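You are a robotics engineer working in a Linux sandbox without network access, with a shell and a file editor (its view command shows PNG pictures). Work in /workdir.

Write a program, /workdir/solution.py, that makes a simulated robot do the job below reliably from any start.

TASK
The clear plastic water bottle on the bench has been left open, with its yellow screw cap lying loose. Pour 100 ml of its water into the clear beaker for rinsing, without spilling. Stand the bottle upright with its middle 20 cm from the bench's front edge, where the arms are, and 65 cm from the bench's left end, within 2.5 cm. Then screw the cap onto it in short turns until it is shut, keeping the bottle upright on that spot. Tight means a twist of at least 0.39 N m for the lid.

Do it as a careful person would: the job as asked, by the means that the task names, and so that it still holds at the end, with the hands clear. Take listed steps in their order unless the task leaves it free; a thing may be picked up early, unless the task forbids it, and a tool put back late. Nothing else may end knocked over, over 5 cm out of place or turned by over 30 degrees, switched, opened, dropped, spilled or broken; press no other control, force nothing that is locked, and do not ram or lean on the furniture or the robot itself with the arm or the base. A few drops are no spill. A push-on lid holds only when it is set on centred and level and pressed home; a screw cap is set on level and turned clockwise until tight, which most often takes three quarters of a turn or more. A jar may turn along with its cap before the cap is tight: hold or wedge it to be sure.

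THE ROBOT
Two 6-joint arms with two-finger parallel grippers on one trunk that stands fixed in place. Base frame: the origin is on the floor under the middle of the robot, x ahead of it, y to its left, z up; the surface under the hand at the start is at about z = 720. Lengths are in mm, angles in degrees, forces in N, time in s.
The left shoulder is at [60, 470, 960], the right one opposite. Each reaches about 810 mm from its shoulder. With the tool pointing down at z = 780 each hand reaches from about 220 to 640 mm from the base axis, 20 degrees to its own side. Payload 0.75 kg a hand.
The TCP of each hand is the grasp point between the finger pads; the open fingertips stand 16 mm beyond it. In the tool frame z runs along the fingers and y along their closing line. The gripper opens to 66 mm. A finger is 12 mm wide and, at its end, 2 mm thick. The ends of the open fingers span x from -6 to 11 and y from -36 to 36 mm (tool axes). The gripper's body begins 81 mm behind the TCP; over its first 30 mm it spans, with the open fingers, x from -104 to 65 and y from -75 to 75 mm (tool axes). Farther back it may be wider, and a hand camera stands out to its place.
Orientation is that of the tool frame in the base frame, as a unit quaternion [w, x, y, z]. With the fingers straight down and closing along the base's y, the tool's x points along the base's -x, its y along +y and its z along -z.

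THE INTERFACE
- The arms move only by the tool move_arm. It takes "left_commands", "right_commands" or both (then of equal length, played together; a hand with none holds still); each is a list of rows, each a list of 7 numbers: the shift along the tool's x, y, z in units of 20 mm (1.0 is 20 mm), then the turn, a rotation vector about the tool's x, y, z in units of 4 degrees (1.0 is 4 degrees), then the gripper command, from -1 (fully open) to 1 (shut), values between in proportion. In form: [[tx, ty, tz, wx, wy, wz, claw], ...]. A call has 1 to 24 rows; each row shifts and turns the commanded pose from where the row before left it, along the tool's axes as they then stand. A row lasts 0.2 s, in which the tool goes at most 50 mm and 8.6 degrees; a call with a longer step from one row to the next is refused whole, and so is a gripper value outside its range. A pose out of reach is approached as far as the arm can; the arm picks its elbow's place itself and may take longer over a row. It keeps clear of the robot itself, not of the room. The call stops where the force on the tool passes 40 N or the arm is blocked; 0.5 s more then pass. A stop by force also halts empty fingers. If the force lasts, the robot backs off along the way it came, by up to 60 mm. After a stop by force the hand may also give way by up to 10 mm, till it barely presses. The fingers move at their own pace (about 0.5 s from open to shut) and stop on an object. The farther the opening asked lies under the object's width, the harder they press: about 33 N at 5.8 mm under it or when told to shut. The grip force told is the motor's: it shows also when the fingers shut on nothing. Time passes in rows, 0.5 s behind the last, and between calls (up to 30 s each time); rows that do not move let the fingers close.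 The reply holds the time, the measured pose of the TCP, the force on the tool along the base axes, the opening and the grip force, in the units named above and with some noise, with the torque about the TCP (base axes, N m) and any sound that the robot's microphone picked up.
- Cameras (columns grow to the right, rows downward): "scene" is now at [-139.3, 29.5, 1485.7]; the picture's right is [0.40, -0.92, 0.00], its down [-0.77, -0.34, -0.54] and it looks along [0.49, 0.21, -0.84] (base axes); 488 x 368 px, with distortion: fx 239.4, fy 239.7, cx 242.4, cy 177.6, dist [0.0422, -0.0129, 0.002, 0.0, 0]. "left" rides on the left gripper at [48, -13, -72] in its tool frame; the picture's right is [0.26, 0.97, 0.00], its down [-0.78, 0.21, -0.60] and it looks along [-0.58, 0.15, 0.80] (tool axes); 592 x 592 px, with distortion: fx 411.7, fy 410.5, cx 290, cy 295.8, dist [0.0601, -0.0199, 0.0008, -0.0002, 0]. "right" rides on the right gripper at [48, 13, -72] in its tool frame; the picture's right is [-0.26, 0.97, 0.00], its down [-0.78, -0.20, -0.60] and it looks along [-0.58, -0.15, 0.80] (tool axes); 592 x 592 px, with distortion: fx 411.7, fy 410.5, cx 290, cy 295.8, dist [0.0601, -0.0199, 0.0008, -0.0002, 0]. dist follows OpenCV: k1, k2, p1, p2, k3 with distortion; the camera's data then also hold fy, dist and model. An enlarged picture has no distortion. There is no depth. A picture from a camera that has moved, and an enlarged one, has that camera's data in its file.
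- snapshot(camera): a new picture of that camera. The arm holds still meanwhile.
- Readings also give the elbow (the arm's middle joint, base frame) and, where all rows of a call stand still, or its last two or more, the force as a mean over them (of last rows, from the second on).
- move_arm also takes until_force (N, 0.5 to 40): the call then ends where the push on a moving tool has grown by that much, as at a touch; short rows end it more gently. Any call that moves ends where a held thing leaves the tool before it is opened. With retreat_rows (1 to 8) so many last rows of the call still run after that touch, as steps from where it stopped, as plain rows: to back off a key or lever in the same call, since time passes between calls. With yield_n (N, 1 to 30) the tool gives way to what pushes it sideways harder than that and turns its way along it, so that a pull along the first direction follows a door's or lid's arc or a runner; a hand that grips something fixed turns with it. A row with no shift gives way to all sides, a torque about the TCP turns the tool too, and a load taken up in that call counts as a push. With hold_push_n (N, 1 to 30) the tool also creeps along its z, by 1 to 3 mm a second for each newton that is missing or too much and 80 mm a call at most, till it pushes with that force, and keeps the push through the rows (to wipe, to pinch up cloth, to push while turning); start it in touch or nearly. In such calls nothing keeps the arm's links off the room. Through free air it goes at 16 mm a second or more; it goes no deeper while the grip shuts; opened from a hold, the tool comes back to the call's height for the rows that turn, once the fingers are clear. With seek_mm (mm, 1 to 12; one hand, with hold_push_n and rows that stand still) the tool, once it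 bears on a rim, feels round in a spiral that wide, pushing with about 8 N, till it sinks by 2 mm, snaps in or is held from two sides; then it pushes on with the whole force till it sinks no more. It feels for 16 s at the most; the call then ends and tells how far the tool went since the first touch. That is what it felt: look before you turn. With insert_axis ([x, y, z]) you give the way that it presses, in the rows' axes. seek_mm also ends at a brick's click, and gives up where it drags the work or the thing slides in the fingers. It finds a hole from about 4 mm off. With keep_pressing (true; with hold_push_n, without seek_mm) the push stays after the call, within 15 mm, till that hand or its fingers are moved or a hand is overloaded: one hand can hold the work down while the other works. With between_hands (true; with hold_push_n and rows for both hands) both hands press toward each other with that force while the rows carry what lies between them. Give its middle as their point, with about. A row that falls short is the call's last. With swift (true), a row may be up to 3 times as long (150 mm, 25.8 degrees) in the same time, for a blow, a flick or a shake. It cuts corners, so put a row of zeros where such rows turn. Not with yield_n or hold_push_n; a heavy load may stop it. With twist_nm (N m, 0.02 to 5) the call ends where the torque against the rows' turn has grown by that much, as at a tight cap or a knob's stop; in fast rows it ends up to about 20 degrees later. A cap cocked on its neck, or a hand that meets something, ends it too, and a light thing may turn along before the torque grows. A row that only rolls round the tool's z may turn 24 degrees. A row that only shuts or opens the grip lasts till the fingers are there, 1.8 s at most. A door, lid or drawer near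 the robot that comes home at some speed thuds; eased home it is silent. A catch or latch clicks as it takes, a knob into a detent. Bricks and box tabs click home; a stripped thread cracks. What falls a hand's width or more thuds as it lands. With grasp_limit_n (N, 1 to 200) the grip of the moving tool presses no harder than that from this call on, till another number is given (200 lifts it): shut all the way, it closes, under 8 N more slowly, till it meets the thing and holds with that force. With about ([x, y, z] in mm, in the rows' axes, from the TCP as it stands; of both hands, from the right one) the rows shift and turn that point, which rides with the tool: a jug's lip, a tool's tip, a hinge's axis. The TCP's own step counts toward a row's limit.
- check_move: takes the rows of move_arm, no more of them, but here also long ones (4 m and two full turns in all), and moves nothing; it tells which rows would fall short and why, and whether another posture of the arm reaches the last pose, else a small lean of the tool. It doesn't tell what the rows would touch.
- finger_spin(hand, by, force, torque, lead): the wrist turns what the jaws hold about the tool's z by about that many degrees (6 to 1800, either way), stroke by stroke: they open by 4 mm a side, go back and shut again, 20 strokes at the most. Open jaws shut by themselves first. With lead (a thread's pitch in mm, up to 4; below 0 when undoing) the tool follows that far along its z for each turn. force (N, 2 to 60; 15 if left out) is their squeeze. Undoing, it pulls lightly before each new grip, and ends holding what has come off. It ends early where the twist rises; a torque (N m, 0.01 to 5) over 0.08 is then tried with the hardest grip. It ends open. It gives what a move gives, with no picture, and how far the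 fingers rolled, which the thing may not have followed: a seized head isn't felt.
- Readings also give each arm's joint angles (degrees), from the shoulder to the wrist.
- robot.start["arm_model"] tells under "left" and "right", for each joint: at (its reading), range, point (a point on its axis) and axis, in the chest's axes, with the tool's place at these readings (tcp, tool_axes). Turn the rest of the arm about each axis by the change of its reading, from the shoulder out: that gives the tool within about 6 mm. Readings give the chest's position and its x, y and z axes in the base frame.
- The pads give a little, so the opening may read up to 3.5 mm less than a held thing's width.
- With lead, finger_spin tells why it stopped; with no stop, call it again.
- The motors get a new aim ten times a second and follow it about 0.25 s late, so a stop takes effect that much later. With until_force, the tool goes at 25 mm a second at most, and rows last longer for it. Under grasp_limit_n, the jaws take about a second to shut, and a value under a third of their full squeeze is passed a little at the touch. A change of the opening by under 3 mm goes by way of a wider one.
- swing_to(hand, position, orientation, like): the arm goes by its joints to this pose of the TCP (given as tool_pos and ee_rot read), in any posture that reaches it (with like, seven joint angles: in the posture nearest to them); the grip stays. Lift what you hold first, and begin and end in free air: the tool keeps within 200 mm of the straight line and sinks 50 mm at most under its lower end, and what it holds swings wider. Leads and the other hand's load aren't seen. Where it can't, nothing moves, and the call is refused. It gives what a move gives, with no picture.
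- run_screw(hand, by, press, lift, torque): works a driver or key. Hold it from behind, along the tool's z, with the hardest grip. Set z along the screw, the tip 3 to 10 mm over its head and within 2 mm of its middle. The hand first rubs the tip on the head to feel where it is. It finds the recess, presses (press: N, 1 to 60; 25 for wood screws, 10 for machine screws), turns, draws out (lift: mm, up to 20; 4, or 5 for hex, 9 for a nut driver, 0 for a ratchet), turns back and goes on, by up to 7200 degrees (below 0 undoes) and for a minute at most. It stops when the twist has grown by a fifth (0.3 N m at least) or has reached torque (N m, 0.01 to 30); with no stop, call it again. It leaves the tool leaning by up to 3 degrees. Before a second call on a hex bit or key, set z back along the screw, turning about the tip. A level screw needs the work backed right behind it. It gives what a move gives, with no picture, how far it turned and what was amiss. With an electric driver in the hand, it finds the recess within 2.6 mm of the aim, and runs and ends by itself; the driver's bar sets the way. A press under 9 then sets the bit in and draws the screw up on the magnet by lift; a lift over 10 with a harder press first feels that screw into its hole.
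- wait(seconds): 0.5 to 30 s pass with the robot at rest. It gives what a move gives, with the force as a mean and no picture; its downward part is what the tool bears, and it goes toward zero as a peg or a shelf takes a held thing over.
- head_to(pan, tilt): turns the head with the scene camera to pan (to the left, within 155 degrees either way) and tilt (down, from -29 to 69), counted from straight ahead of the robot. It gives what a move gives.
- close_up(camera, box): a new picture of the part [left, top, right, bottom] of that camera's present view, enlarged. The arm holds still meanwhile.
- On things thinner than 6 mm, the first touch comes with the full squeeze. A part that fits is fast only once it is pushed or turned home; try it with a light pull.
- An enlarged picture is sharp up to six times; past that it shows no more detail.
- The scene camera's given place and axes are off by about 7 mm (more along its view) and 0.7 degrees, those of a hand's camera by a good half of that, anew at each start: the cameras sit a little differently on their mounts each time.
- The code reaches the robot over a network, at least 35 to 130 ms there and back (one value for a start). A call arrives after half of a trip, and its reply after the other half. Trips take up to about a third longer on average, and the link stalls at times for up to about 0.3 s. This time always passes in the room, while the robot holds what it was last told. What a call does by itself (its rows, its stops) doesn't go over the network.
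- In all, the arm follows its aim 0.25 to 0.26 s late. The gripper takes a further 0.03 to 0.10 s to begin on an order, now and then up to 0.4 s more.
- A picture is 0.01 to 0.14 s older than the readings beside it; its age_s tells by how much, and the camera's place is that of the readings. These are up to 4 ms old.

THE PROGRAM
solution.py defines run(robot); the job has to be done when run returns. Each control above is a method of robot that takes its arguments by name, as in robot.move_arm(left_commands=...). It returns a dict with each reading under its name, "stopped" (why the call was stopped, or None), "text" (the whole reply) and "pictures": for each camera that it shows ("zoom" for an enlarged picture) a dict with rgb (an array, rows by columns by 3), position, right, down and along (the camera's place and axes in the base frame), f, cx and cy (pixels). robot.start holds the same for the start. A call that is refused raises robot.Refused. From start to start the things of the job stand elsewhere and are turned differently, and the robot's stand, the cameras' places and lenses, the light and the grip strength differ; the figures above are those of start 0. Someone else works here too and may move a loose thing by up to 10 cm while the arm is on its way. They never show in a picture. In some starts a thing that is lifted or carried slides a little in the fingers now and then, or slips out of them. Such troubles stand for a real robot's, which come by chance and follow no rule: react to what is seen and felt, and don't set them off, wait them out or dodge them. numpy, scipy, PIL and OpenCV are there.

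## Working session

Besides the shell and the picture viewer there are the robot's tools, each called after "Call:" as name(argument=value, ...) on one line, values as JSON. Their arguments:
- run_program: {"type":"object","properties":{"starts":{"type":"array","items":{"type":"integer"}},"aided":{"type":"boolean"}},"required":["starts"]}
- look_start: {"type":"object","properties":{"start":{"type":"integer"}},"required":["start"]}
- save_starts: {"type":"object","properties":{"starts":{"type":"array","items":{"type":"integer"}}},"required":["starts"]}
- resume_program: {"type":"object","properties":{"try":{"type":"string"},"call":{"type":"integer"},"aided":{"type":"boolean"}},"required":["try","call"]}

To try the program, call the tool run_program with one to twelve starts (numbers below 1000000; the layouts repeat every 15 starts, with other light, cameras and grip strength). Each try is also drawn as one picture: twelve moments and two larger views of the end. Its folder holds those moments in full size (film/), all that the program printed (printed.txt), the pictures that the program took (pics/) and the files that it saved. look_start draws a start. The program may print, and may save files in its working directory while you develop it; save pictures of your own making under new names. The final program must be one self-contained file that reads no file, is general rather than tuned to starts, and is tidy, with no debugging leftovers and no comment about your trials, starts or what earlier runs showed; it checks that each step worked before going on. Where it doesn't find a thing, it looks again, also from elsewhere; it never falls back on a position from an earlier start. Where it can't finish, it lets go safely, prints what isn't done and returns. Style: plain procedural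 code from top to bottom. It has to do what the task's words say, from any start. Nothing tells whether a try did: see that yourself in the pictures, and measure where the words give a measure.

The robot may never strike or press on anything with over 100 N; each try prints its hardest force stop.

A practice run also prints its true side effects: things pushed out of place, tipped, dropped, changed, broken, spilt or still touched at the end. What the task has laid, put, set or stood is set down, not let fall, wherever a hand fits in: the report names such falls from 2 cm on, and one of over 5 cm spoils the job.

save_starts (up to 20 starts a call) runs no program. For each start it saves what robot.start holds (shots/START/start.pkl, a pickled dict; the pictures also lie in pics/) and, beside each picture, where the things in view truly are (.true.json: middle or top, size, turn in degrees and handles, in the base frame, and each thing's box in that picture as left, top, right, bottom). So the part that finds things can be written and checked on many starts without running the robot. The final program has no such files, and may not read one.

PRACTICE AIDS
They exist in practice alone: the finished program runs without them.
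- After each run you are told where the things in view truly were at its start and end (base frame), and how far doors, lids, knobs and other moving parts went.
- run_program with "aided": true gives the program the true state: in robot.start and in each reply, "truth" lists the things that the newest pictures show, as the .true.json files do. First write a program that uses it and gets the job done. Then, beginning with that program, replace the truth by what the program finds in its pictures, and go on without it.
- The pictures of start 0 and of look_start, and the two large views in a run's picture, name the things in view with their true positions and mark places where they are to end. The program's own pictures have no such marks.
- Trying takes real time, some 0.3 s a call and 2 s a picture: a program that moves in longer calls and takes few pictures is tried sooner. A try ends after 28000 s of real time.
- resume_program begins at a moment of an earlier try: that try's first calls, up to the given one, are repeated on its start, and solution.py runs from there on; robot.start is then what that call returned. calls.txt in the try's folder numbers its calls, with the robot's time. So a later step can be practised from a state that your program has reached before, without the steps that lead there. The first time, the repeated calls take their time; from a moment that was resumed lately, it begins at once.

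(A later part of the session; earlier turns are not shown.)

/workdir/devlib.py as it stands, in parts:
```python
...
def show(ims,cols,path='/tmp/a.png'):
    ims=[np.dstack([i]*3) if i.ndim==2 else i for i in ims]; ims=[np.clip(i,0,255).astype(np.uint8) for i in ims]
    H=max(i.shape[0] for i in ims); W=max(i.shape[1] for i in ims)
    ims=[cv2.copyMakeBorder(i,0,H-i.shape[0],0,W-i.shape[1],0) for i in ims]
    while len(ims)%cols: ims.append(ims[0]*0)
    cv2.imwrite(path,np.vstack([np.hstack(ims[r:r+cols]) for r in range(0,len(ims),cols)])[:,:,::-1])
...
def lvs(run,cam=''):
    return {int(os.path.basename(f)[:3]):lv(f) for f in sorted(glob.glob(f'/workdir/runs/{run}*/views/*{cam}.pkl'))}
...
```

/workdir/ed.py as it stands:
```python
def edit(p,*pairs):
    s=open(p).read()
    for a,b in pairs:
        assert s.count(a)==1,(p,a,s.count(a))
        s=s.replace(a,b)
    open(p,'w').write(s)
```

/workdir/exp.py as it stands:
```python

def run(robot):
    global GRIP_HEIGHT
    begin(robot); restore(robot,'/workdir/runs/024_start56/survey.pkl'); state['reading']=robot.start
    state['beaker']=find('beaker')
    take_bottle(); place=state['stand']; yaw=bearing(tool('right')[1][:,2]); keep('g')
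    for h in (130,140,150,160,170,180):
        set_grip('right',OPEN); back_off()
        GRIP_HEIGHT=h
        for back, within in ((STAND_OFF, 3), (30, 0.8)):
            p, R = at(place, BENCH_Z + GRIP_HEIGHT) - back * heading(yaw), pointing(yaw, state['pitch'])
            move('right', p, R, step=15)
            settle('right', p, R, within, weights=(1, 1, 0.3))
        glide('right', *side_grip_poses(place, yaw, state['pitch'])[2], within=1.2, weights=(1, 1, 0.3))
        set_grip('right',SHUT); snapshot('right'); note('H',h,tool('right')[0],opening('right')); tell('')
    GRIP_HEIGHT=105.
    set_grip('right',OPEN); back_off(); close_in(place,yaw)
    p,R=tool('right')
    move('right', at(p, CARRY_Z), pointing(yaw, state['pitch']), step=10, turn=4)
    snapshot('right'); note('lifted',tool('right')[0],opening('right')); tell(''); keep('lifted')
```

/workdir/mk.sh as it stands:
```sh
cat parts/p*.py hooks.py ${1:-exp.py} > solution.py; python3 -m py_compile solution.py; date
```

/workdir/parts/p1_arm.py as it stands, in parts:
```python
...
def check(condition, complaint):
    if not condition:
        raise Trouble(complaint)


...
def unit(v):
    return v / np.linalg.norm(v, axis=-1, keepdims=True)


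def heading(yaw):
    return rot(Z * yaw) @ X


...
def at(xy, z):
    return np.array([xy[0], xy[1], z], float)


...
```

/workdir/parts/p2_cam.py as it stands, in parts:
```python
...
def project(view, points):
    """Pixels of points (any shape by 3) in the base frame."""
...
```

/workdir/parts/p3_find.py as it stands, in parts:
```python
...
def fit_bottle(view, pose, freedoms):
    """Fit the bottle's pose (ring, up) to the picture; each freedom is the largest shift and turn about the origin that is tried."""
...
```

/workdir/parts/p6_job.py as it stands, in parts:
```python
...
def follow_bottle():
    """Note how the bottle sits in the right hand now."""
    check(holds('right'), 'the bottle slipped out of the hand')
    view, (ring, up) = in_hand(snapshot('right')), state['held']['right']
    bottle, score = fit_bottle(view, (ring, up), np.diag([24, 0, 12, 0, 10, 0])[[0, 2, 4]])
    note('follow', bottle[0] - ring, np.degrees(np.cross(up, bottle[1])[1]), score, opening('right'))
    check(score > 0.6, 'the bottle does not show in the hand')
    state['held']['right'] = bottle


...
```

View /tmp/a.png

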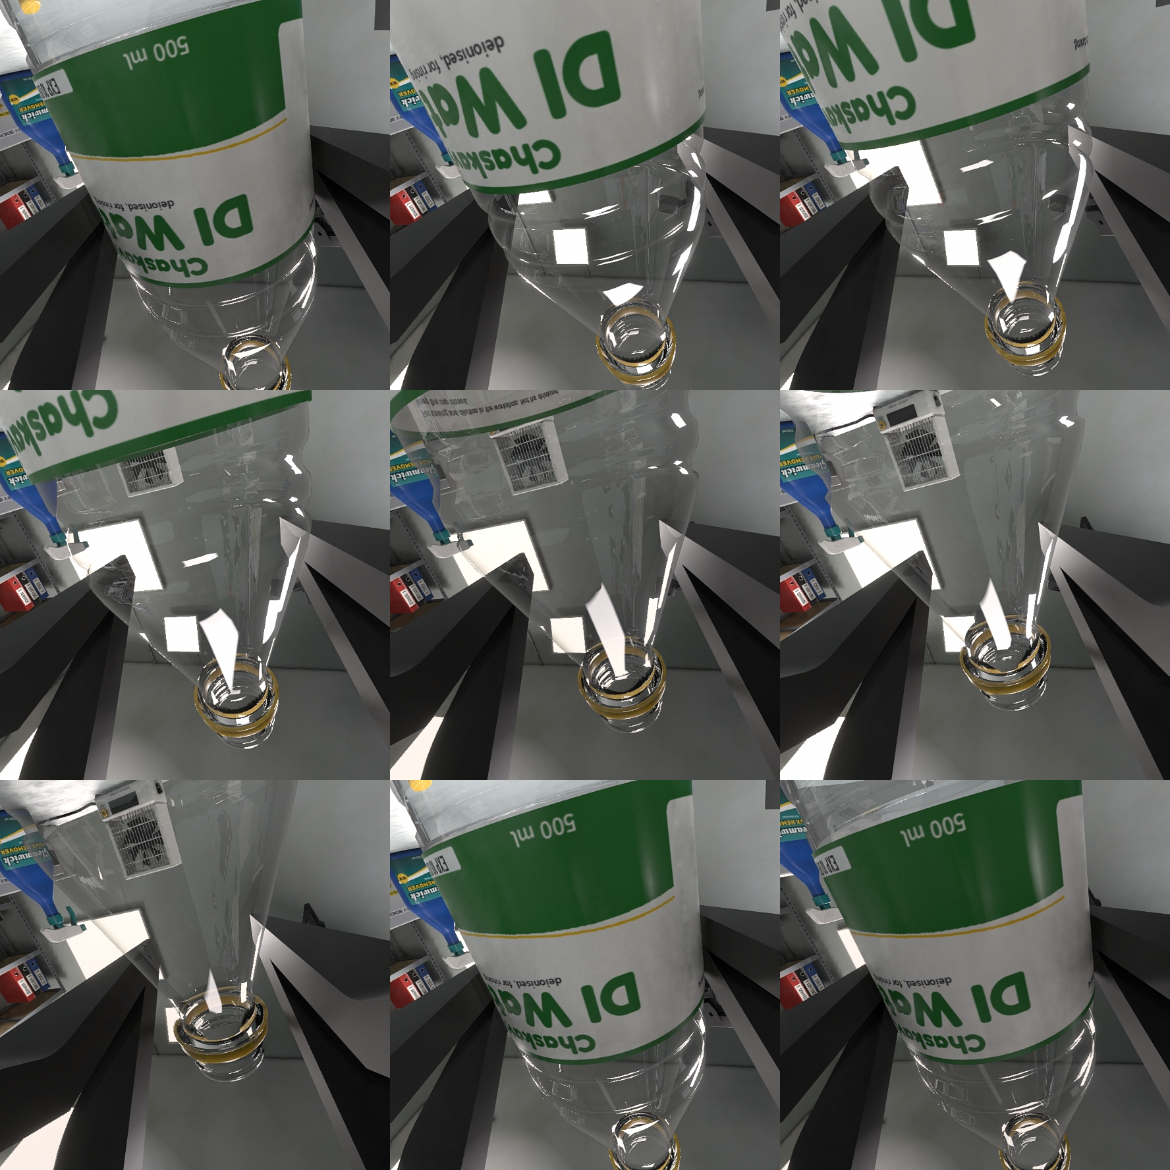

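```bash
cd /workdir && cat > t64.py <<'EOF'
from devlib import *
N=open('runs/025_start56/notes.txt').read().splitlines(); V=lvs('025_start56','right')
ts=[float(l.split()[0]) for l in N if ' H ' in l or ' lifted ' in l and 'KEPT' not in l or 'bottle in hand' in l]
vs=[min(V.values(),key=lambda v:abs(v['t']-t)) for t in ts]
g=np.array([-92.32,0.38,-15.03]); up=unit(np.array([-0.985,0,-0.174]))
for v in vs:
    p,R=v['tools']['right']; w=dict(v,p=R.T@(v['p']-p),R=R.T@v['R'])
    print('%.0f'%(p[2]-720),end=': ')
    for by in (0,20,35,55,75):
        (r,u),s=fit_bottle(w,(g-by*up,up),np.diag([24,0,12,0,10,0])[[0,2,4]])
        print('%d-> %.0f,%.0f,%.0f %.2f |'%(by,(g-r)@up,(r-g)@np.cross(up,Y),np.degrees(np.cross(up,u)[1]),s),end=' ')
    print()
EOF
python3 t64.py
```

```text
104: 0-> -1,1,-0 1.34 | 20-> -5,-2,-1 1.26 | 35-> 25,-9,-4 0.55 | 55-> 44,5,-12 0.47 | 75-> 51,-17,7 0.44 | 
131: 0-> 23,1,-2 1.50 | 20-> 24,2,-1 1.50 | 35-> 24,2,-1 1.50 | 55-> 25,3,-0 1.44 | 75-> 52,-6,13 0.28 | 
139: 0-> -8,-23,8 0.62 | 20-> 34,2,-1 1.21 | 35-> 34,2,-1 1.21 | 55-> 34,2,-1 1.21 | 75-> 52,-10,7 0.30 | 
150: 0-> -0,-11,1 0.68 | 20-> 44,1,-3 1.59 | 35-> 44,1,-4 1.60 | 55-> 44,1,-4 1.59 | 75-> 48,3,6 0.98 | 
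160: 0-> 28,-17,3 0.34 | 20-> 50,-0,7 0.70 | 35-> 51,0,5 0.82 | 55-> 51,0,5 0.82 | 75-> 51,0,5 0.82 | 
170: 0-> 34,-25,9 0.31 | 20-> 54,-10,7 0.46 | 35-> 61,-1,5 0.66 | 55-> 62,-1,4 0.66 | 75-> 61,-1,5 0.66 | 
179: 0-> 30,-15,7 0.15 | 20-> 50,-21,7 0.33 | 35-> 67,-6,7 0.64 | 55-> 71,-2,4 0.70 | 75-> 71,-1,2 0.70 | 
104: 0-> 0,0,-0 1.35 | 20-> 0,0,-0 1.35 | 35-> 4,3,1 0.83 | 55-> 51,-16,7 0.43 | 75-> 52,-18,8 0.43 | 
252: 0-> 0,0,-0 1.32 | 20-> 0,0,-0 1.32 | 35-> 25,-10,-5 0.55 | 55-> 51,-16,6 0.43 | 75-> 52,-18,8 0.43 | 
```

```bash
cd /workdir && python3 - <<'EOF'
from ed import edit
edit('parts/p6_job.py',
("""    bottle, score = fit_bottle(view, (ring, up), np.diag([24, 0, 12, 0, 10, 0])[[0, 2, 4]])
""","""    fits = []
    for by in (0, 35, 65):
        fits.append(fit_bottle(view, (ring - by * up, up), np.diag([24, 0, 12, 0, 10, 0])[[0, 2, 4]]))
        if fits[-1][1] > 1:
            break
    bottle, score = max(fits, key=lambda fit: fit[1])
"""),
("check(score > 0.6, 'the bottle does not show in the hand')","check(score > 0.5, 'the bottle does not show in the hand')"))
EOF
: > exp.py; ./mk.sh; grep -h "bottle in hand" runs/02[24]*/notes.txt | awk '{print $NF}' | sort -n | tr '\n' ' '
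```

```text
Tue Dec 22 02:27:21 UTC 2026
26.20 26.40 27.00 27.10 27.20 27.40 27.50 27.50 27.70 28.20 28.40 28.70 28.70 29.00 29.00 29.10 29.10 30.10 31.30 31.60 31.80 31.90 31.90 32.00 32.10 32.10 32.20 32.20 32.20 32.20 32.30 32.40 32.40 32.60 32.60 32.60 32.70 32.70 32.80 33.00 
```

Call:
run_program(starts=[49,58,56,62,63,67,69,74], aided=true)

```text
start 49: the program ran to its end; ended at 894 s after 639 calls; force stops 0; side effects: none; picture: runs/026_start49/film.png
truly, at the start (base frame, mm): deionised water bottle middle [559.0, -48.0, 826.0], turned 95.0 degrees; lab beaker middle [372.0, 182.0, 767.0], turned 106.0 degrees; bench top top [560.0, -320.0, 720.0], turned -90.0 degrees; lid middle [340.0, 100.0, 726.0], turned -90.0 degrees; sponge middle [520.0, 230.0, 735.0]; tester socket contacts middle [648.0, 100.0, 773.0], slid to -0.0 (shut 0.0, open 2.0); creased connector part middle [559.0, -190.0, 736.0], turned -105.0 degrees; test button middle [650.0, 18.0, 776.0], slid to -0.0 (shut 0.0, open 3.0); lot card middle [540.0, -300.0, 721.0], turned -95.0 degrees
truly, at the end (base frame, mm): deionised water bottle middle [401.0, 15.0, 826.0], turned 110.0 degrees; lab beaker middle [372.0, 182.0, 767.0], turned 106.0 degrees; bench top top [560.0, -320.0, 720.0], turned -90.0 degrees; lot card middle [540.0, -300.0, 721.0], turned -95.0 degrees; creased connector part middle [559.0, -190.0, 736.0], turned -105.0 degrees; connector part middle [554.0, -385.0, 736.0], turned -98.0 degrees; ioniser fan middle [620.0, 548.0, 835.0], turned to -0.0 degrees (shut 0.0, open 360.0); part tray middle [700.0, -300.0, 724.0], turned -90.0 degrees; connector part middle [723.0, -277.0, 739.0], turned -93.0 degrees; connector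 part middle [723.0, -230.0, 739.0], turned -87.0 degrees; tester switch middle [607.0, 0.0, 746.0], turned to -12.0 degrees (shut -12.0, open 12.0); connector part middle [723.0, -324.0, 739.0], turned -82.0 degrees; bench ioniser middle [620.0, 547.0, 812.0], turned -90.0 degrees; test button middle [650.0, 18.0, 776.0], slid to -0.0 (shut 0.0, open 3.0); circuit board middle [580.0, -560.0, 723.0], turned -82.0 degrees
truly, parts that move: tester socket contacts slides from 0 (shut) to 2 (open) mm: -0 at the start, -0 to -0 on the way, -0 at the end; test button slides from 0 (shut) to 3 (open) mm: -0 at the start, -0 to -0 on the way, -0 at the end; ioniser fan turns from 0 (shut) to 360 (open) degrees: -0 at the start, -0 to -0 on the way, -0 at the end; ioniser switch turns from -12 (shut) to 12 (open) degrees: -12 at the start, -12 to -12 on the way, -12 at the end; flux remover spray trigger turns from 0 (shut) to 20 (open) degrees: -0 at the start, -0 to -0 on the way, -0 at the end; tester switch turns from -12 (shut) to 12 (open) degrees: -12 at the start, -12 to -12 on the way, -12 at the end; parts scale tare button slides from 0 (shut) to 2 (open) mm: -0 at the start, -0 to -0 on the way, -0 at the end; board two forty-three socket contacts slides from 0 (shut) to 2 (open) mm: -0 at the start, -0 to -0 on the way, -0 at the end
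stand_and_cap: the neck does not show
stand_and_cap: the neck does not show
stand_and_cap: the neck does not show
stand_and_cap: the neck does not show
Not done: stand the bottle on its spot and set the cap on; screw the cap tight; leave the bottle on its spot

start 58: the program ran to its end; ended at 1005 s after 815 calls; force stops 0; side effects: none; picture: runs/026_start58/film.png
truly, at the start (base frame, mm): deionised water bottle middle [516.0, -88.0, 826.0], turned -118.0 degrees; lab beaker middle [504.0, 109.0, 767.0], turned 169.0 degrees; bench top top [610.0, -320.0, 720.0], turned -90.0 degrees; lid middle [390.0, 100.0, 726.0], turned -90.0 degrees; sponge middle [570.0, 230.0, 735.0]; creased connector part middle [609.0, -190.0, 736.0], turned -105.0 degrees; lot card middle [590.0, -300.0, 721.0], turned -95.0 degrees
truly, at the end (base frame, mm): deionised water bottle middle [451.0, 17.0, 826.0], turned -110.0 degrees; lab beaker middle [504.0, 109.0, 767.0], turned 169.0 degrees; bench top top [610.0, -320.0, 720.0], turned -90.0 degrees; lid middle [451.0, 17.0, 930.0], turned -11.0 degrees; lot card middle [590.0, -300.0, 721.0], turned -95.0 degrees; ioniser fan middle [670.0, 549.0, 835.0], turned to -0.0 degrees (shut 0.0, open 360.0); part tray middle [750.0, -300.0, 724.0], turned -90.0 degrees; tester switch middle [657.0, 0.0, 746.0], turned to -12.0 degrees (shut -12.0, open 12.0); connector part middle [773.0, -276.0, 739.0], turned -93.0 degrees; connector part middle [773.0, -230.0, 739.0], turned -87.0 degrees
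truly, parts that move: ioniser fan turns from 0 (shut) to 360 (open) degrees: -0 at the start, -0 to -0 on the way, -0 at the end; ioniser switch turns from -12 (shut) to 12 (open) degrees: -12 at the start, -12 to -12 on the way, -12 at the end; tester socket contacts slides from 0 (shut) to 2 (open) mm: -0 at the start, -0 to -0 on the way, -0 at the end; test button slides from 0 (shut) to 3 (open) mm: -0 at the start, -0 to -0 on the way, -0 at the end; tester switch turns from -12 (shut) to 12 (open) degrees: -12 at the start, -12 to -12 on the way, -12 at the end; parts scale tare button slides from 0 (shut) to 2 (open) mm: -0 at the start, -0 to -0 on the way, -0 at the end
stand_and_cap: the neck does not show
stand_and_cap: the neck does not show
stand_and_cap: the neck does not show
Poured 101 ml; the bottle stands shut on its spot.

start 56: the program ran to its end; ended at 799 s after 635 calls; force stops 0; side effects: connector was pushed out of place; picture: runs/026_start56/film.png
truly, at the start (base frame, mm): deionised water bottle middle [360.0, -58.0, 826.0], turned 10.0 degrees; lab beaker middle [586.0, -31.0, 767.0], turned 166.0 degrees; bench top top [610.0, -320.0, 720.0], turned -90.0 degrees; lid middle [390.0, 100.0, 726.0], turned -90.0 degrees
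truly, at the end (base frame, mm): deionised water bottle middle [454.0, 15.0, 826.0], turned 11.0 degrees; lab beaker middle [586.0, -31.0, 767.0], turned 166.0 degrees; bench top top [610.0, -320.0, 720.0], turned -90.0 degrees; lot card middle [590.0, -300.0, 721.0], turned -95.0 degrees; lid middle [605.0, -263.0, 729.0], turned 103.0 degrees; creased connector part middle [623.0, -197.0, 736.0], turned -26.0 degrees; ioniser fan middle [670.0, 549.0, 835.0], turned to -0.0 degrees (shut 0.0, open 360.0); part tray middle [750.0, -300.0, 724.0], turned -90.0 degrees; tester switch middle [657.0, 0.0, 746.0], turned to -12.0 degrees (shut -12.0, open 12.0); connector part middle [773.0, -230.0, 739.0], turned -87.0 degrees
truly, parts that move: ioniser fan turns from 0 (shut) to 360 (open) degrees: -0 at the start, -0 to -0 on the way, -0 at the end; ioniser switch turns from -12 (shut) to 12 (open) degrees: -12 at the start, -12 to -12 on the way, -12 at the end; tester socket contacts slides from 0 (shut) to 2 (open) mm: -0 at the start, -0 to -0 on the way, -0 at the end; flux remover spray trigger turns from 0 (shut) to 20 (open) degrees: -0 at the start, -0 to -0 on the way, -0 at the end; test button slides from 0 (shut) to 3 (open) mm: -0 at the start, -0 to -0 on the way, -0 at the end; tester switch turns from -12 (shut) to 12 (open) degrees: -12 at the start, -12 to -12 on the way, -12 at the end; parts scale tare button slides from 0 (shut) to 2 (open) mm: -0 at the start, -0 to -0 on the way, -0 at the end
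pour: the bottle is no longer where it was
stand_and_cap: the neck does not show
stand_and_cap: the neck does not show
stand_and_cap: the left arm was stopped on its way
stand_and_cap: the cap is out of reach
Not done: stand the bottle on its spot and set the cap on; screw the cap tight; leave the bottle on its spot

start 62: the program ran to its end; ended at 855 s after 640 calls; force stops 0; side effects: none; picture: runs/026_start62/film.png
truly, at the start (base frame, mm): deionised water bottle middle [374.0, -198.0, 826.0], turned 66.0 degrees; lab beaker middle [514.0, 34.0, 767.0], turned -152.0 degrees; bench top top [560.0, -370.0, 720.0], turned -90.0 degrees; lid middle [340.0, 50.0, 726.0], turned -90.0 degrees; sponge middle [520.0, 180.0, 735.0]; tester socket contacts middle [648.0, 50.0, 773.0], slid to -0.0 (shut 0.0, open 2.0); test button middle [650.0, -32.0, 776.0], slid to -0.0 (shut 0.0, open 3.0); continuity tester middle [670.0, 10.0, 748.0], turned -90.0 degrees
truly, at the end (base frame, mm): deionised water bottle middle [400.0, -36.0, 826.0], turned 60.0 degrees; lab beaker middle [514.0, 34.0, 767.0], turned -152.0 degrees; bench top top [560.0, -370.0, 720.0], turned -90.0 degrees; creased connector part middle [559.0, -240.0, 736.0], turned -105.0 degrees; lot card middle [540.0, -350.0, 721.0], turned -95.0 degrees; connector part middle [554.0, -435.0, 736.0], turned -98.0 degrees; ioniser fan middle [620.0, 499.0, 835.0], turned to -0.0 degrees (shut 0.0, open 360.0); tester switch middle [607.0, -50.0, 746.0], turned to -12.0 degrees (shut -12.0, open 12.0); test button middle [650.0, -32.0, 776.0], slid to -0.0 (shut 0.0, open 3.0); bench ioniser middle [620.0, 497.0, 812.0], turned -90.0 degrees; part tray middle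 [700.0, -350.0, 724.0], turned -90.0 degrees; connector part middle [723.0, -280.0, 739.0], turned -87.0 degrees; lid middle [339.0, 59.0, 726.0], turned -90.0 degrees; parts scale tare button middle [764.0, -175.0, 739.0], slid to -0.0 (shut 0.0, open 2.0)
truly, parts that move: tester socket contacts slides from 0 (shut) to 2 (open) mm: -0 at the start, -0 to -0 on the way, -0 at the end; test button slides from 0 (shut) to 3 (open) mm: -0 at the start, -0 to -0 on the way, -0 at the end; ioniser fan turns from 0 (shut) to 360 (open) degrees: -0 at the start, -0 to -0 on the way, -0 at the end; ioniser switch turns from -12 (shut) to 12 (open) degrees: -12 at the start, -12 to -12 on the way, -12 at the end; tester switch turns from -12 (shut) to 12 (open) degrees: -12 at the start, -12 to -12 on the way, -12 at the end; board two forty-three socket contacts slides from 0 (shut) to 2 (open) mm: -0 at the start, -0 to -0 on the way, -0 at the end; parts scale tare button slides from 0 (shut) to 2 (open) mm: -0 at the start, -0 to -0 on the way, -0 at the end
stand_and_cap: the neck does not show
stand_and_cap: the neck does not show
stand_and_cap: the neck does not show
stand_and_cap: the neck does not show
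Not done: stand the bottle on its spot and set the cap on; screw the cap tight; leave the bottle on its spot

start 63: the program ran to its end; ended at 834 s after 660 calls; force stops 0; side effects: none; picture: runs/026_start63/film.png
truly, at the start (base frame, mm): deionised water bottle middle [376.0, -47.0, 826.0], turned 70.0 degrees; lab beaker middle [562.0, 54.0, 767.0], turned 170.0 degrees; bench top top [610.0, -270.0, 720.0], turned -90.0 degrees; lid middle [390.0, 150.0, 726.0], turned -90.0 degrees; sponge middle [570.0, 280.0, 735.0]
truly, at the end (base frame, mm): deionised water bottle middle [453.0, 65.0, 826.0], turned 47.0 degrees; lab beaker middle [562.0, 54.0, 767.0], turned 170.0 degrees; bench top top [610.0, -270.0, 720.0], turned -90.0 degrees; lot card middle [590.0, -250.0, 721.0], turned -95.0 degrees; connector part middle [604.0, -335.0, 736.0], turned -98.0 degrees; creased connector part middle [609.0, -140.0, 736.0], turned -105.0 degrees; part tray middle [750.0, -250.0, 724.0], turned -90.0 degrees; ioniser fan middle [670.0, 598.0, 835.0], turned to -0.0 degrees (shut 0.0, open 360.0)
truly, parts that move: ioniser fan turns from 0 (shut) to 360 (open) degrees: -0 at the start, -0 to -0 on the way, -0 at the end; ioniser switch turns from -12 (shut) to 12 (open) degrees: -12 at the start, -12 to -12 on the way, -12 at the end; tester socket contacts slides from 0 (shut) to 2 (open) mm: -0 at the start, -0 to -0 on the way, -0 at the end; test button slides from 0 (shut) to 3 (open) mm: -0 at the start, -0 to -0 on the way, -0 at the end; tester switch turns from -12 (shut) to 12 (open) degrees: -12 at the start, -12 to -12 on the way, -12 at the end; flux remover spray trigger turns from 0 (shut) to 20 (open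) degrees: -0 at the start, -0 to -0 on the way, -0 at the end; board two forty-three socket contacts slides from 0 (shut) to 2 (open) mm: -0 at the start, -0 to -0 on the way, -0 at the end; parts scale tare button slides from 0 (shut) to 2 (open) mm: -0 at the start, -0 to -0 on the way, -0 at the end
stand_and_cap: the neck does not show
stand_and_cap: the neck does not show
stand_and_cap: the neck does not show
stand_and_cap: the neck does not show
Not done: stand the bottle on its spot and set the cap on; screw the cap tight; leave the bottle on its spot

start 67: the program ran to its end; ended at 879 s after 678 calls; force stops 0; side effects: none; picture: runs/026_start67/film.png
truly, at the start (base frame, mm): deionised water bottle middle [400.0, -70.0, 826.0], turned -90.0 degrees; lab beaker middle [439.0, 72.0, 767.0], turned -66.0 degrees; bench top top [510.0, -320.0, 720.0], turned -90.0 degrees; lid middle [290.0, 100.0, 726.0], turned -90.0 degrees; creased connector part middle [509.0, -190.0, 736.0], turned -105.0 degrees; lot card middle [490.0, -300.0, 721.0], turned -95.0 degrees; tester switch middle [557.0, 0.0, 746.0], turned to -12.0 degrees (shut -12.0, open 12.0); test button middle [600.0, 18.0, 776.0], slid to -0.0 (shut 0.0, open 3.0); sponge middle [470.0, 230.0, 735.0]; connector part middle [504.0, -385.0, 736.0], turned -98.0 degrees
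truly, at the end (base frame, mm): deionised water bottle middle [350.0, 11.0, 826.0], turned -79.0 degrees; lab beaker middle [439.0, 72.0, 767.0], turned -66.0 degrees; bench top top [510.0, -320.0, 720.0], turned -90.0 degrees; lot card middle [490.0, -300.0, 721.0], turned -95.0 degrees; creased connector part middle [509.0, -190.0, 736.0], turned -105.0 degrees; ioniser fan middle [570.0, 549.0, 835.0], turned to -0.0 degrees (shut 0.0, open 360.0); part tray middle [650.0, -300.0, 724.0], turned -90.0 degrees; bench ioniser middle [570.0, 547.0, 812.0], turned -90.0 degrees; tester switch middle [557.0, 0.0, 746.0], turned to -12.0 degrees (shut -12.0, open 12.0); test button middle [600.0, 18.0, 776.0], slid to -0.0 (shut 0.0, open 3.0); parts scale tare button middle [714.0, -125.0, 739.0], slid to -0.0 (shut 0.0, open 2.0); circuit board middle [530.0, -560.0, 723.0], turned -82.0 degrees; flux remover spray trigger middle [747.0, 404.0, 945.0], turned to -0.0 degrees (shut 0.0, open 20.0)
truly, parts that move: tester switch turns from -12 (shut) to 12 (open) degrees: -12 at the start, -12 to -12 on the way, -12 at the end; test button slides from 0 (shut) to 3 (open) mm: -0 at the start, -0 to -0 on the way, -0 at the end; ioniser fan turns from 0 (shut) to 360 (open) degrees: -0 at the start, -0 to -0 on the way, -0 at the end; flux remover spray trigger turns from 0 (shut) to 20 (open) degrees: -0 at the start, -0 to -0 on the way, -0 at the end; ioniser switch turns from -12 (shut) to 12 (open) degrees: -12 at the start, -12 to -12 on the way, -12 at the end; tester socket contacts slides from 0 (shut) to 2 (open) mm: -0 at the start, -0 to -0 on the way, -0 at the end; parts scale tare button slides from 0 (shut) to 2 (open) mm: -0 at the start, -0 to -0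 on the way, -0 at the end; board two forty-three socket contacts slides from 0 (shut) to 2 (open) mm: -0 at the start, -0 to -0 on the way, -0 at the end
stand_and_cap: the neck does not show
stand_and_cap: the neck does not show
stand_and_cap: the neck does not show
stand_and_cap: the neck does not show
Not done: stand the bottle on its spot and set the cap on; screw the cap tight; leave the bottle on its spot

start 69: the program ran to its end; ended at 764 s after 566 calls; force stops 0; side effects: none; picture: runs/026_start69/film.png
truly, at the start (base frame, mm): deionised water bottle middle [495.0, -102.0, 826.0], turned -68.0 degrees; lab beaker middle [472.0, 99.0, 767.0], turned 36.0 degrees; bench top top [510.0, -320.0, 720.0], turned -90.0 degrees; lid middle [290.0, 100.0, 726.0], turned -90.0 degrees; creased connector part middle [509.0, -190.0, 736.0], turned -105.0 degrees; lot card middle [490.0, -300.0, 721.0], turned -95.0 degrees; tester switch middle [557.0, 0.0, 746.0], turned to -12.0 degrees (shut -12.0, open 12.0); test button middle [600.0, 18.0, 776.0], slid to -0.0 (shut 0.0, open 3.0); sponge middle [470.0, 230.0, 735.0]; connector part middle [504.0, -385.0, 736.0], turned -98.0 degrees; tester socket contacts middle [598.0, 100.0, 773.0], slid to -0.0 (shut 0.0, open 2.0)
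truly, at the end (base frame, mm): deionised water bottle middle [349.0, 6.0, 826.0], turned -60.0 degrees; lab beaker middle [472.0, 99.0, 767.0], turned 36.0 degrees; bench top top [510.0, -320.0, 720.0], turned -90.0 degrees; lot card middle [490.0, -300.0, 721.0], turned -95.0 degrees; creased connector part middle [509.0, -190.0, 736.0], turned -105.0 degrees; connector part middle [504.0, -385.0, 736.0], turned -98.0 degrees; ioniser fan middle [570.0, 549.0, 835.0], turned to -0.0 degrees (shut 0.0, open 360.0); part tray middle [650.0, -300.0, 724.0], turned -90.0 degrees; bench ioniser middle [570.0, 547.0, 812.0], turned -90.0 degrees; tester switch middle [557.0, 0.0, 746.0], turned to -12.0 degrees (shut -12.0, open 12.0); test button middle [600.0, 18.0, 776.0], slid to -0.0 (shut 0.0, open 3.0); parts scale tare button middle [714.0, -125.0, 739.0], slid to -0.0 (shut 0.0, open 2.0); circuit board middle [530.0, -560.0, 723.0], turned -82.0 degrees
truly, parts that move: tester switch turns from -12 (shut) to 12 (open) degrees: -12 at the start, -12 to -12 on the way, -12 at the end; test button slides from 0 (shut) to 3 (open) mm: -0 at the start, -0 to -0 on the way, -0 at the end; tester socket contacts slides from 0 (shut) to 2 (open) mm: -0 at the start, -0 to -0 on the way, -0 at the end; ioniser fan turns from 0 (shut) to 360 (open) degrees: -0 at the start, -0 to -0 on the way, -0 at the end; ioniser switch turns from -12 (shut) to 12 (open) degrees: -12 at the start, -12 to -12 on the way, -12 at the end; flux remover spray trigger turns from 0 (shut) to 20 (open) degrees: -0 at the start, -0 to -0 on the way, -0 at the end; parts scale tare button slides from 0 (shut) to 2 (open) mm: -0 at the start, -0 to -0 on the way, -0 at the end; board two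 forty-three socket contacts slides from 0 (shut) to 2 (open) mm: -0 at the start, -0 to -0 on the way, -0 at the end
stand_and_cap: the neck does not show
stand_and_cap: the neck does not show
stand_and_cap: the neck does not show
stand_and_cap: the left arm was stopped on its way
Not done: stand the bottle on its spot and set the cap on; screw the cap tight; leave the bottle on its spot

start 74: the program ran to its end; ended at 690 s after 526 calls; force stops 0; side effects: none; picture: runs/026_start74/film.png
truly, at the start (base frame, mm): deionised water bottle middle [374.0, -192.0, 826.0], turned 20.0 degrees; lab beaker middle [429.0, 109.0, 767.0], turned -161.0 degrees; bench top top [510.0, -320.0, 720.0], turned -90.0 degrees; lid middle [290.0, 100.0, 726.0], turned -90.0 degrees; creased connector part middle [509.0, -190.0, 736.0], turned -105.0 degrees; sponge middle [470.0, 230.0, 735.0]; tester switch middle [557.0, 0.0, 746.0], turned to -12.0 degrees (shut -12.0, open 12.0); test button middle [600.0, 18.0, 776.0], slid to -0.0 (shut 0.0, open 3.0); lot card middle [490.0, -300.0, 721.0], turned -95.0 degrees; tester socket contacts middle [598.0, 100.0, 773.0], slid to -0.0 (shut 0.0, open 2.0)
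truly, at the end (base frame, mm): deionised water bottle middle [349.0, 7.0, 826.0], turned 25.0 degrees; lab beaker middle [429.0, 109.0, 767.0], turned -161.0 degrees; bench top top [510.0, -320.0, 720.0], turned -90.0 degrees; lid middle [349.0, 7.0, 930.0], turned 57.0 degrees; lot card middle [490.0, -300.0, 721.0], turned -95.0 degrees; creased connector part middle [509.0, -190.0, 736.0], turned -105.0 degrees; connector part middle [504.0, -385.0, 736.0], turned -98.0 degrees; ioniser fan middle [570.0, 548.0, 835.0], turned to -0.0 degrees (shut 0.0, open 360.0); part tray middle [650.0, -300.0, 724.0], turned -90.0 degrees; bench ioniser middle [570.0, 547.0, 812.0], turned -90.0 degrees; connector part middle [673.0, -230.0, 739.0], turned -87.0 degrees; connector part middle [673.0, -277.0, 739.0], turned -93.0 degrees; connector part middle [673.0, -324.0, 739.0], turned -82.0 degrees; tester switch middle [557.0, 0.0, 746.0], turned to -12.0 degrees (shut -12.0, open 12.0); connector part middle [673.0, -371.0, 739.0], turned -96.0 degrees; test button middle [600.0, 18.0, 776.0], slid to -0.0 (shut 0.0, open 3.0)
truly, parts that move: tester switch turns from -12 (shut) to 12 (open) degrees: -12 at the start, -12 to -12 on the way, -12 at the end; test button slides from 0 (shut) to 3 (open) mm: -0 at the start, -0 to -0 on the way, -0 at the end; tester socket contacts slides from 0 (shut) to 2 (open) mm: -0 at the start, -0 to -0 on the way, -0 at the end; ioniser fan turns from 0 (shut) to 360 (open) degrees: -0 at the start, -0 to -0 on the way, -0 at the end; flux remover spray trigger turns from 0 (shut) to 20 (open) degrees: -0 at the start, -0 to -0 on the way, -0 at the end; board two forty-three socket contacts slides from 0 (shut) to 2 (open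) mm: -0 at the start, -0 to -0 on the way, -0 at the end; ioniser switch turns from -12 (shut) to 12 (open) degrees: -12 at the start, -12 to -12 on the way, -12 at the end; parts scale tare button slides from 0 (shut) to 2 (open) mm: -0 at the start, -0 to -0 on the way, -0 at the end
Poured 98 ml; the bottle stands shut on its spot.
```

```bash
cd /workdir && for r in runs/026_*; do echo $r; grep -h " ring \| rim \[\|confirm bottle.*XX\|STOPPED\|SOUND" $r/notes.txt | grep -v "beaker rim" | cut -c1-150 | head -12; done; cat > t65.py <<'EOF'
from devlib import *
ims=[]
for r in sorted(glob.glob('runs/026_*')):
    N=open(r+'/notes.txt').read().splitlines(); V=lvs(os.path.basename(r),'left')
    l=[l for l in N if ' ring ' in l][0]; t=float(l.split()[0]); v=min(V.values(),key=lambda v:abs(v['t']-t))
    import re; ring=np.array([float(x) for x in re.findall(r'-?\d+\.?\d*',l)][1:4])
    c=project(v,ring); im=cv2.getRectSubPix(v['rgb'],(200,200),tuple(map(float,c))); ims.append(cv2.resize(im,(400,400)))
ims.append(cv2.resize(v['rgb'],(400,400)))
show(ims,3)
EOF
python3 t65.py
```

```text
runs/026_start49
 430.6 ring [406.79  14.43 919.5 ] 0.10
 550.2 ring [405.49  14.16 919.5 ] 0.16
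 675.5 ring [409.15  10.42 919.5 ] 0.16
 797.6 ring [412.84   7.71 919.5 ] 0.19
runs/026_start56
 584.3 ring [464.82  18.21 919.5 ] 0.13
 696.4 ring [464.26  17.15 919.5 ] 0.13
 721.2 STOPPED move_arm stopped in row 11 (left hand): the held thing left the tool; the commanded pose is now the measured one
 721.2 SOUND heard: thud
runs/026_start58
 432.4 ring [444.63  11.7  919.5 ] 0.42
 551.3 ring [449.51  10.52 919.5 ] 0.19
 662.4 ring [446.33   9.58 919.5 ] 0.16
 782.2 ring [441.49   6.56 919.5 ] 0.58
 786.4 ring [442.     7.84 919.5 ] 0.77
 786.4 rim [440.53   8.34 941.68]
 964.0 STOPPED move_arm stopped in row 3 (left hand): the torque grew by the amount asked; the commanded pose is now the measured one
runs/026_start62
 410.1 ring [411.62 -38.52 919.5 ] 0.32
 529.3 ring [409.78 -37.33 919.5 ] 0.10
 647.9 ring [411.09 -44.01 919.5 ] 0.48
 762.9 ring [408.57 -36.47 919.5 ] 0.35
runs/026_start63
 407.1 ring [464.14  57.71 919.5 ] 0.10
 519.8 ring [457.12  59.35 919.5 ] 0.35
 630.0 ring [461.6   56.42 919.5 ] 0.26
 741.5 ring [463.6  57.1 919.5] 0.13
runs/026_start67
 414.5 ring [364.75   7.45 919.5 ] 0.13
 531.6 ring [360.52   1.79 919.5 ] 0.06
 653.5 ring [362.6    7.15 919.5 ] 0.10
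 787.7 ring [359.89   5.88 919.5 ] 0.19
runs/026_start69
 403.0 ring [352.75   9.7  919.5 ] 0.35
 538.6 ring [353.12   7.66 919.5 ] 0.45
 668.9 ring [351.14   8.06 919.5 ] 0.39
 697.5 STOPPED move_arm stopped in row 12 (left hand): the held thing left the tool; the commanded pose is now the measured one
 697.5 SOUND heard: thud
runs/026_start74
 484.4 ring [352.     7.44 919.5 ] 0.77
 488.3 ring [351.9    7.75 919.5 ] 0.81
 488.3 rim [351.73   7.85 939.79]
 637.1 STOPPED move_arm stopped in row 8 (left hand): the torque grew by the amount asked; the commanded pose is now the measured one
```

View /tmp/a.png

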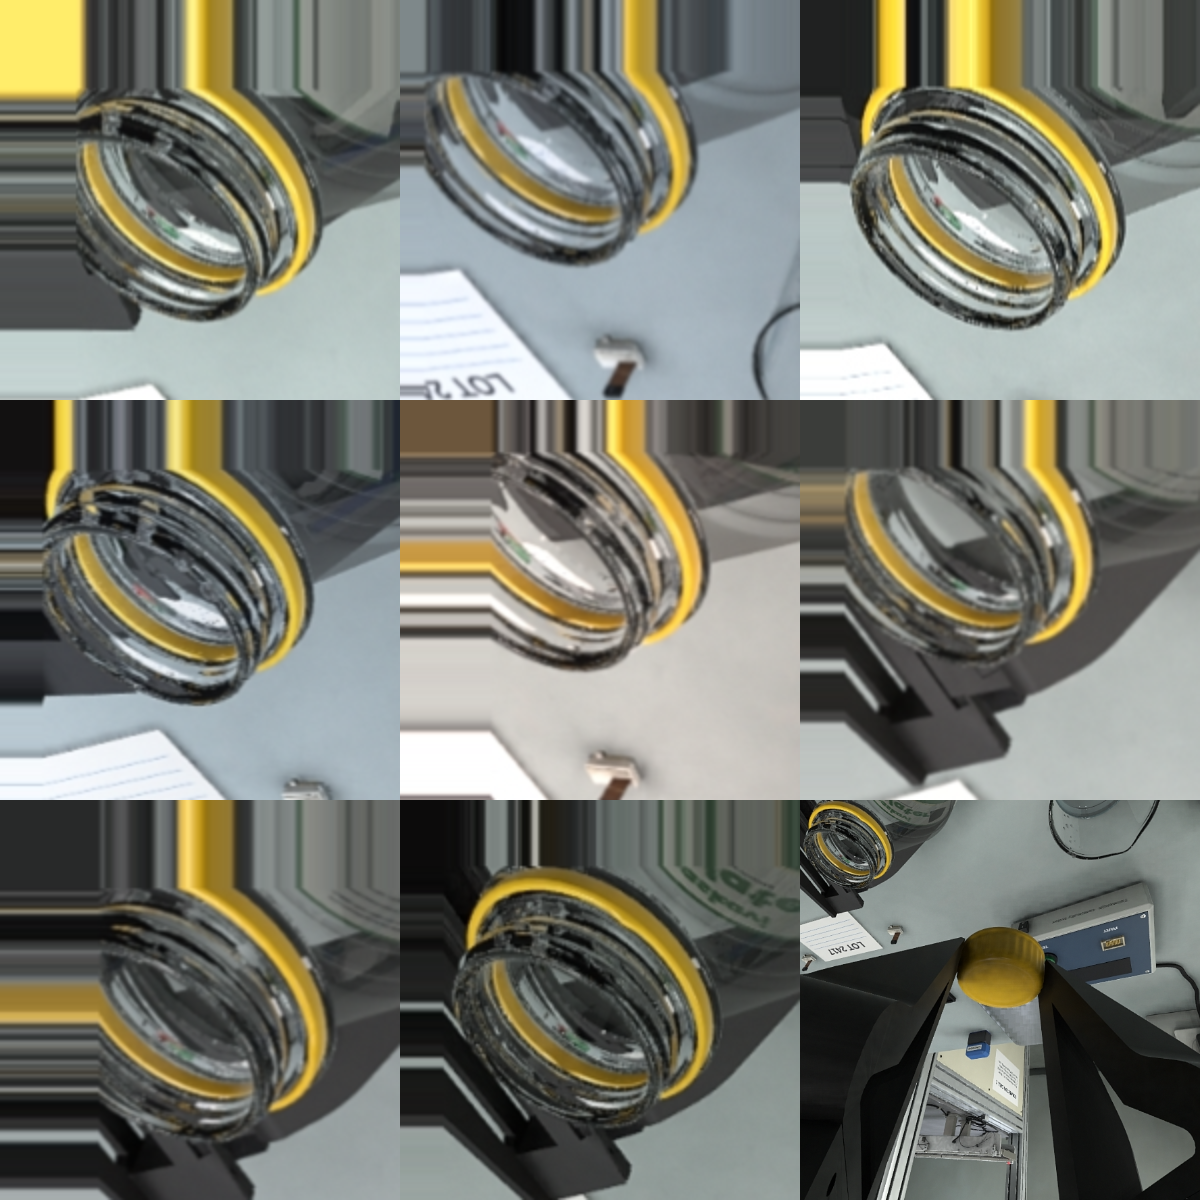

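```bash
cd /workdir && cat > t66.py <<'EOF'
from devlib import *
for r in sorted(glob.glob('runs/026_*')):
    N=open(r+'/notes.txt').read().splitlines(); V=lvs(os.path.basename(r),'left')
    l=[l for l in N if ' ring ' in l][0]; t=float(l.split()[0]); v=min(V.values(),key=lambda v:abs(v['t']-t))
    import re; ring=np.array([float(x) for x in re.findall(r'-?\d+\.?\d*',l)][1:4])
    p,R=v['tools']['left']; c=p+R@v['held']['left'][0]; side=R[:,1]; front=np.cross(side,Z)
    print(r[-2:],end=' ')
    for aside,z,f in ((40,0,0),(0,0,0),(-50,0,0),(-60,0,0),(-70,0,0),(40,0,-15),(-60,0,-15)):
        g=at(c,919.5+z)-aside*side-f*front
        P=project(v,g+17*np.array([heading(a) for a in range(0,360,15)]))
        print(aside,f,P.min(0).astype(int),P.max(0).astype(int)[0],end=' |')
    print()
EOF
python3 t66.py; grep -n -B14 -A8 "left the tool" runs/026_start56/notes.txt | cut -c1-170; grep -n -B8 -A6 "left the tool" runs/026_start69/notes.txt | cut -c1-170
```

```text
49 40 0 [108  11] 228 |0 0 [247  60] 359 |-50 0 [397 110] 511 |-60 0 [424 119] 540 |-70 0 [451 127] 568 |40 -15 [114  69] 223 |-60 -15 [403 160] 506 |
56 40 0 [114  -9] 238 |0 0 [258  42] 373 |-50 0 [410  95] 531 |-60 0 [439 104] 561 |-70 0 [466 113] 592 |40 -15 [122  51] 232 |-60 -15 [416 146] 524 |
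58 40 0 [127  22] 244 |0 0 [263  69] 372 |-50 0 [408 117] 522 |-60 0 [435 125] 551 |-70 0 [462 134] 579 |40 -15 [131  78] 238 |-60 -15 [414 165] 516 |
62 40 0 [119  24] 239 |0 0 [258  72] 369 |-50 0 [406 121] 522 |-60 0 [433 130] 551 |-70 0 [460 139] 580 |40 -15 [126  79] 233 |-60 -15 [412 168] 516 |
63 40 0 [93  0] 220 |0 0 [241  52] 357 |-50 0 [397 104] 516 |-60 0 [425 114] 546 |-70 0 [453 123] 576 |40 -15 [101  63] 215 |-60 -15 [403 157] 511 |
67 40 0 [114   5] 235 |0 0 [254  53] 366 |-50 0 [403 104] 519 |-60 0 [431 113] 549 |-70 0 [458 122] 578 |40 -15 [120  64] 229 |-60 -15 [409 155] 514 |
69 40 0 [98 25] 224 |0 0 [244  74] 360 |-50 0 [398 125] 517 |-60 0 [427 134] 547 |-70 0 [455 142] 577 |40 -15 [105  84] 219 |-60 -15 [405 175] 512 |
74 40 0 [121  31] 238 |0 0 [256  76] 364 |-50 0 [400 124] 512 |-60 0 [427 132] 541 |-70 0 [454 141] 569 |40 -15 [126  86] 231 |-60 -15 [407 172] 508 |
153- 692.0 standing [ 0.03  1.28 -0.99] 1.28
154- 692.0 bottle in hand [-91.28   1.26 -15.17] [-0.99  0.   -0.17] 58.00 32.30
155-  T stood 692.0 bottle 454,14,827 t0 y10; beaker 586,-31,767 t0 y166; lid 413,191,962 t2 y-40;
156-KEPT stood call 532
157- 696.4 cap in hand [ 2.05 -0.11 19.95] [-0.37  0.   -0.93] 1.00 30.10 31.40
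158- 696.4 confirm bottle [0.3 2.1] 0.61
159- 696.4 ring [464.26  17.15 919.5 ] 0.13
160- 696.4 TROUBLE the neck does not show
161-  T trouble 696.4 bottle 453,14,827 t0 y10; beaker 586,-31,767 t0 y166; lid 490,72,963 t2 y-40;
162- 706.4 follow [ 6.44  0.   -2.31] -2.39 1.22 58.30
163- 711.6 follow [ 0.03  0.   -0.4 ] -0.10 1.07 58.30
164- 714.4 follow [ 0.03  0.   -0.03] -0.10 1.09 58.30
165- 717.2 follow [-1.45  0.    0.45] -0.32 1.06 58.30
166- 717.2 find filled beaker [591.  -23.5] 0.52
167: 721.2 STOPPED move_arm stopped in row 11 (left hand): the held thing left the tool; the commanded pose is now the measured one
168- 721.2 SOUND heard: thud
169- 721.2 TROUBLE the left arm was stopped on its way
170-  T trouble 721.2 bottle 426,-265,989 t1 y-5; beaker 586,-31,767 t0 y166; lid 605,-263,729 t180 y103;
171- 727.9 follow [-1.4   0.    0.66] -0.31 1.11 58.30
172- 730.9 follow [ 0.06  0.   -0.14] 0.01 1.09 58.30
173- 733.7 follow [0. 0. 0.] 0.00 1.09 58.30
174- 736.4 follow [0. 0. 0.] 0.00 1.06 58.30
175- 736.4 find filled beaker [591.  -23.5] 0.52
149- 668.9 ring [351.14   8.06 919.5 ] 0.39
150- 668.9 TROUBLE the neck does not show
151-  T trouble 668.9 bottle 350,8,827 t0 y-56; beaker 472,99,767 t0 y36; lid 395,59,962 t1 y39;
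152- 678.8 follow [-4.26  0.    2.04] -0.75 1.46 58.40
153- 684.2 follow [-0.17  0.   -0.71] -0.42 1.41 58.40
154- 686.9 follow [0. 0. 0.] 0.00 1.40 58.40
155- 689.7 follow [-0.02  0.    0.29] 0.10 1.37 58.40
156- 689.7 find filled beaker [471.5  99. ] 0.57
157: 697.5 STOPPED move_arm stopped in row 12 (left hand): the held thing left the tool; the commanded pose is now the measured one
158- 697.5 SOUND heard: thud
159- 697.5 TROUBLE the left arm was stopped on its way
160-  T trouble 697.5 bottle 433,-258,996 t2 y-91; beaker 472,99,767 t0 y36; lid 309,142,726 t0 y-77;
161- 707.9 follow [0.   0.   0.12] 0.00 1.41 58.40
162- 710.7 follow [ 0.03  0.   -0.31] -0.11 1.39 58.40
163- 714.3 stand 1.00 75
```

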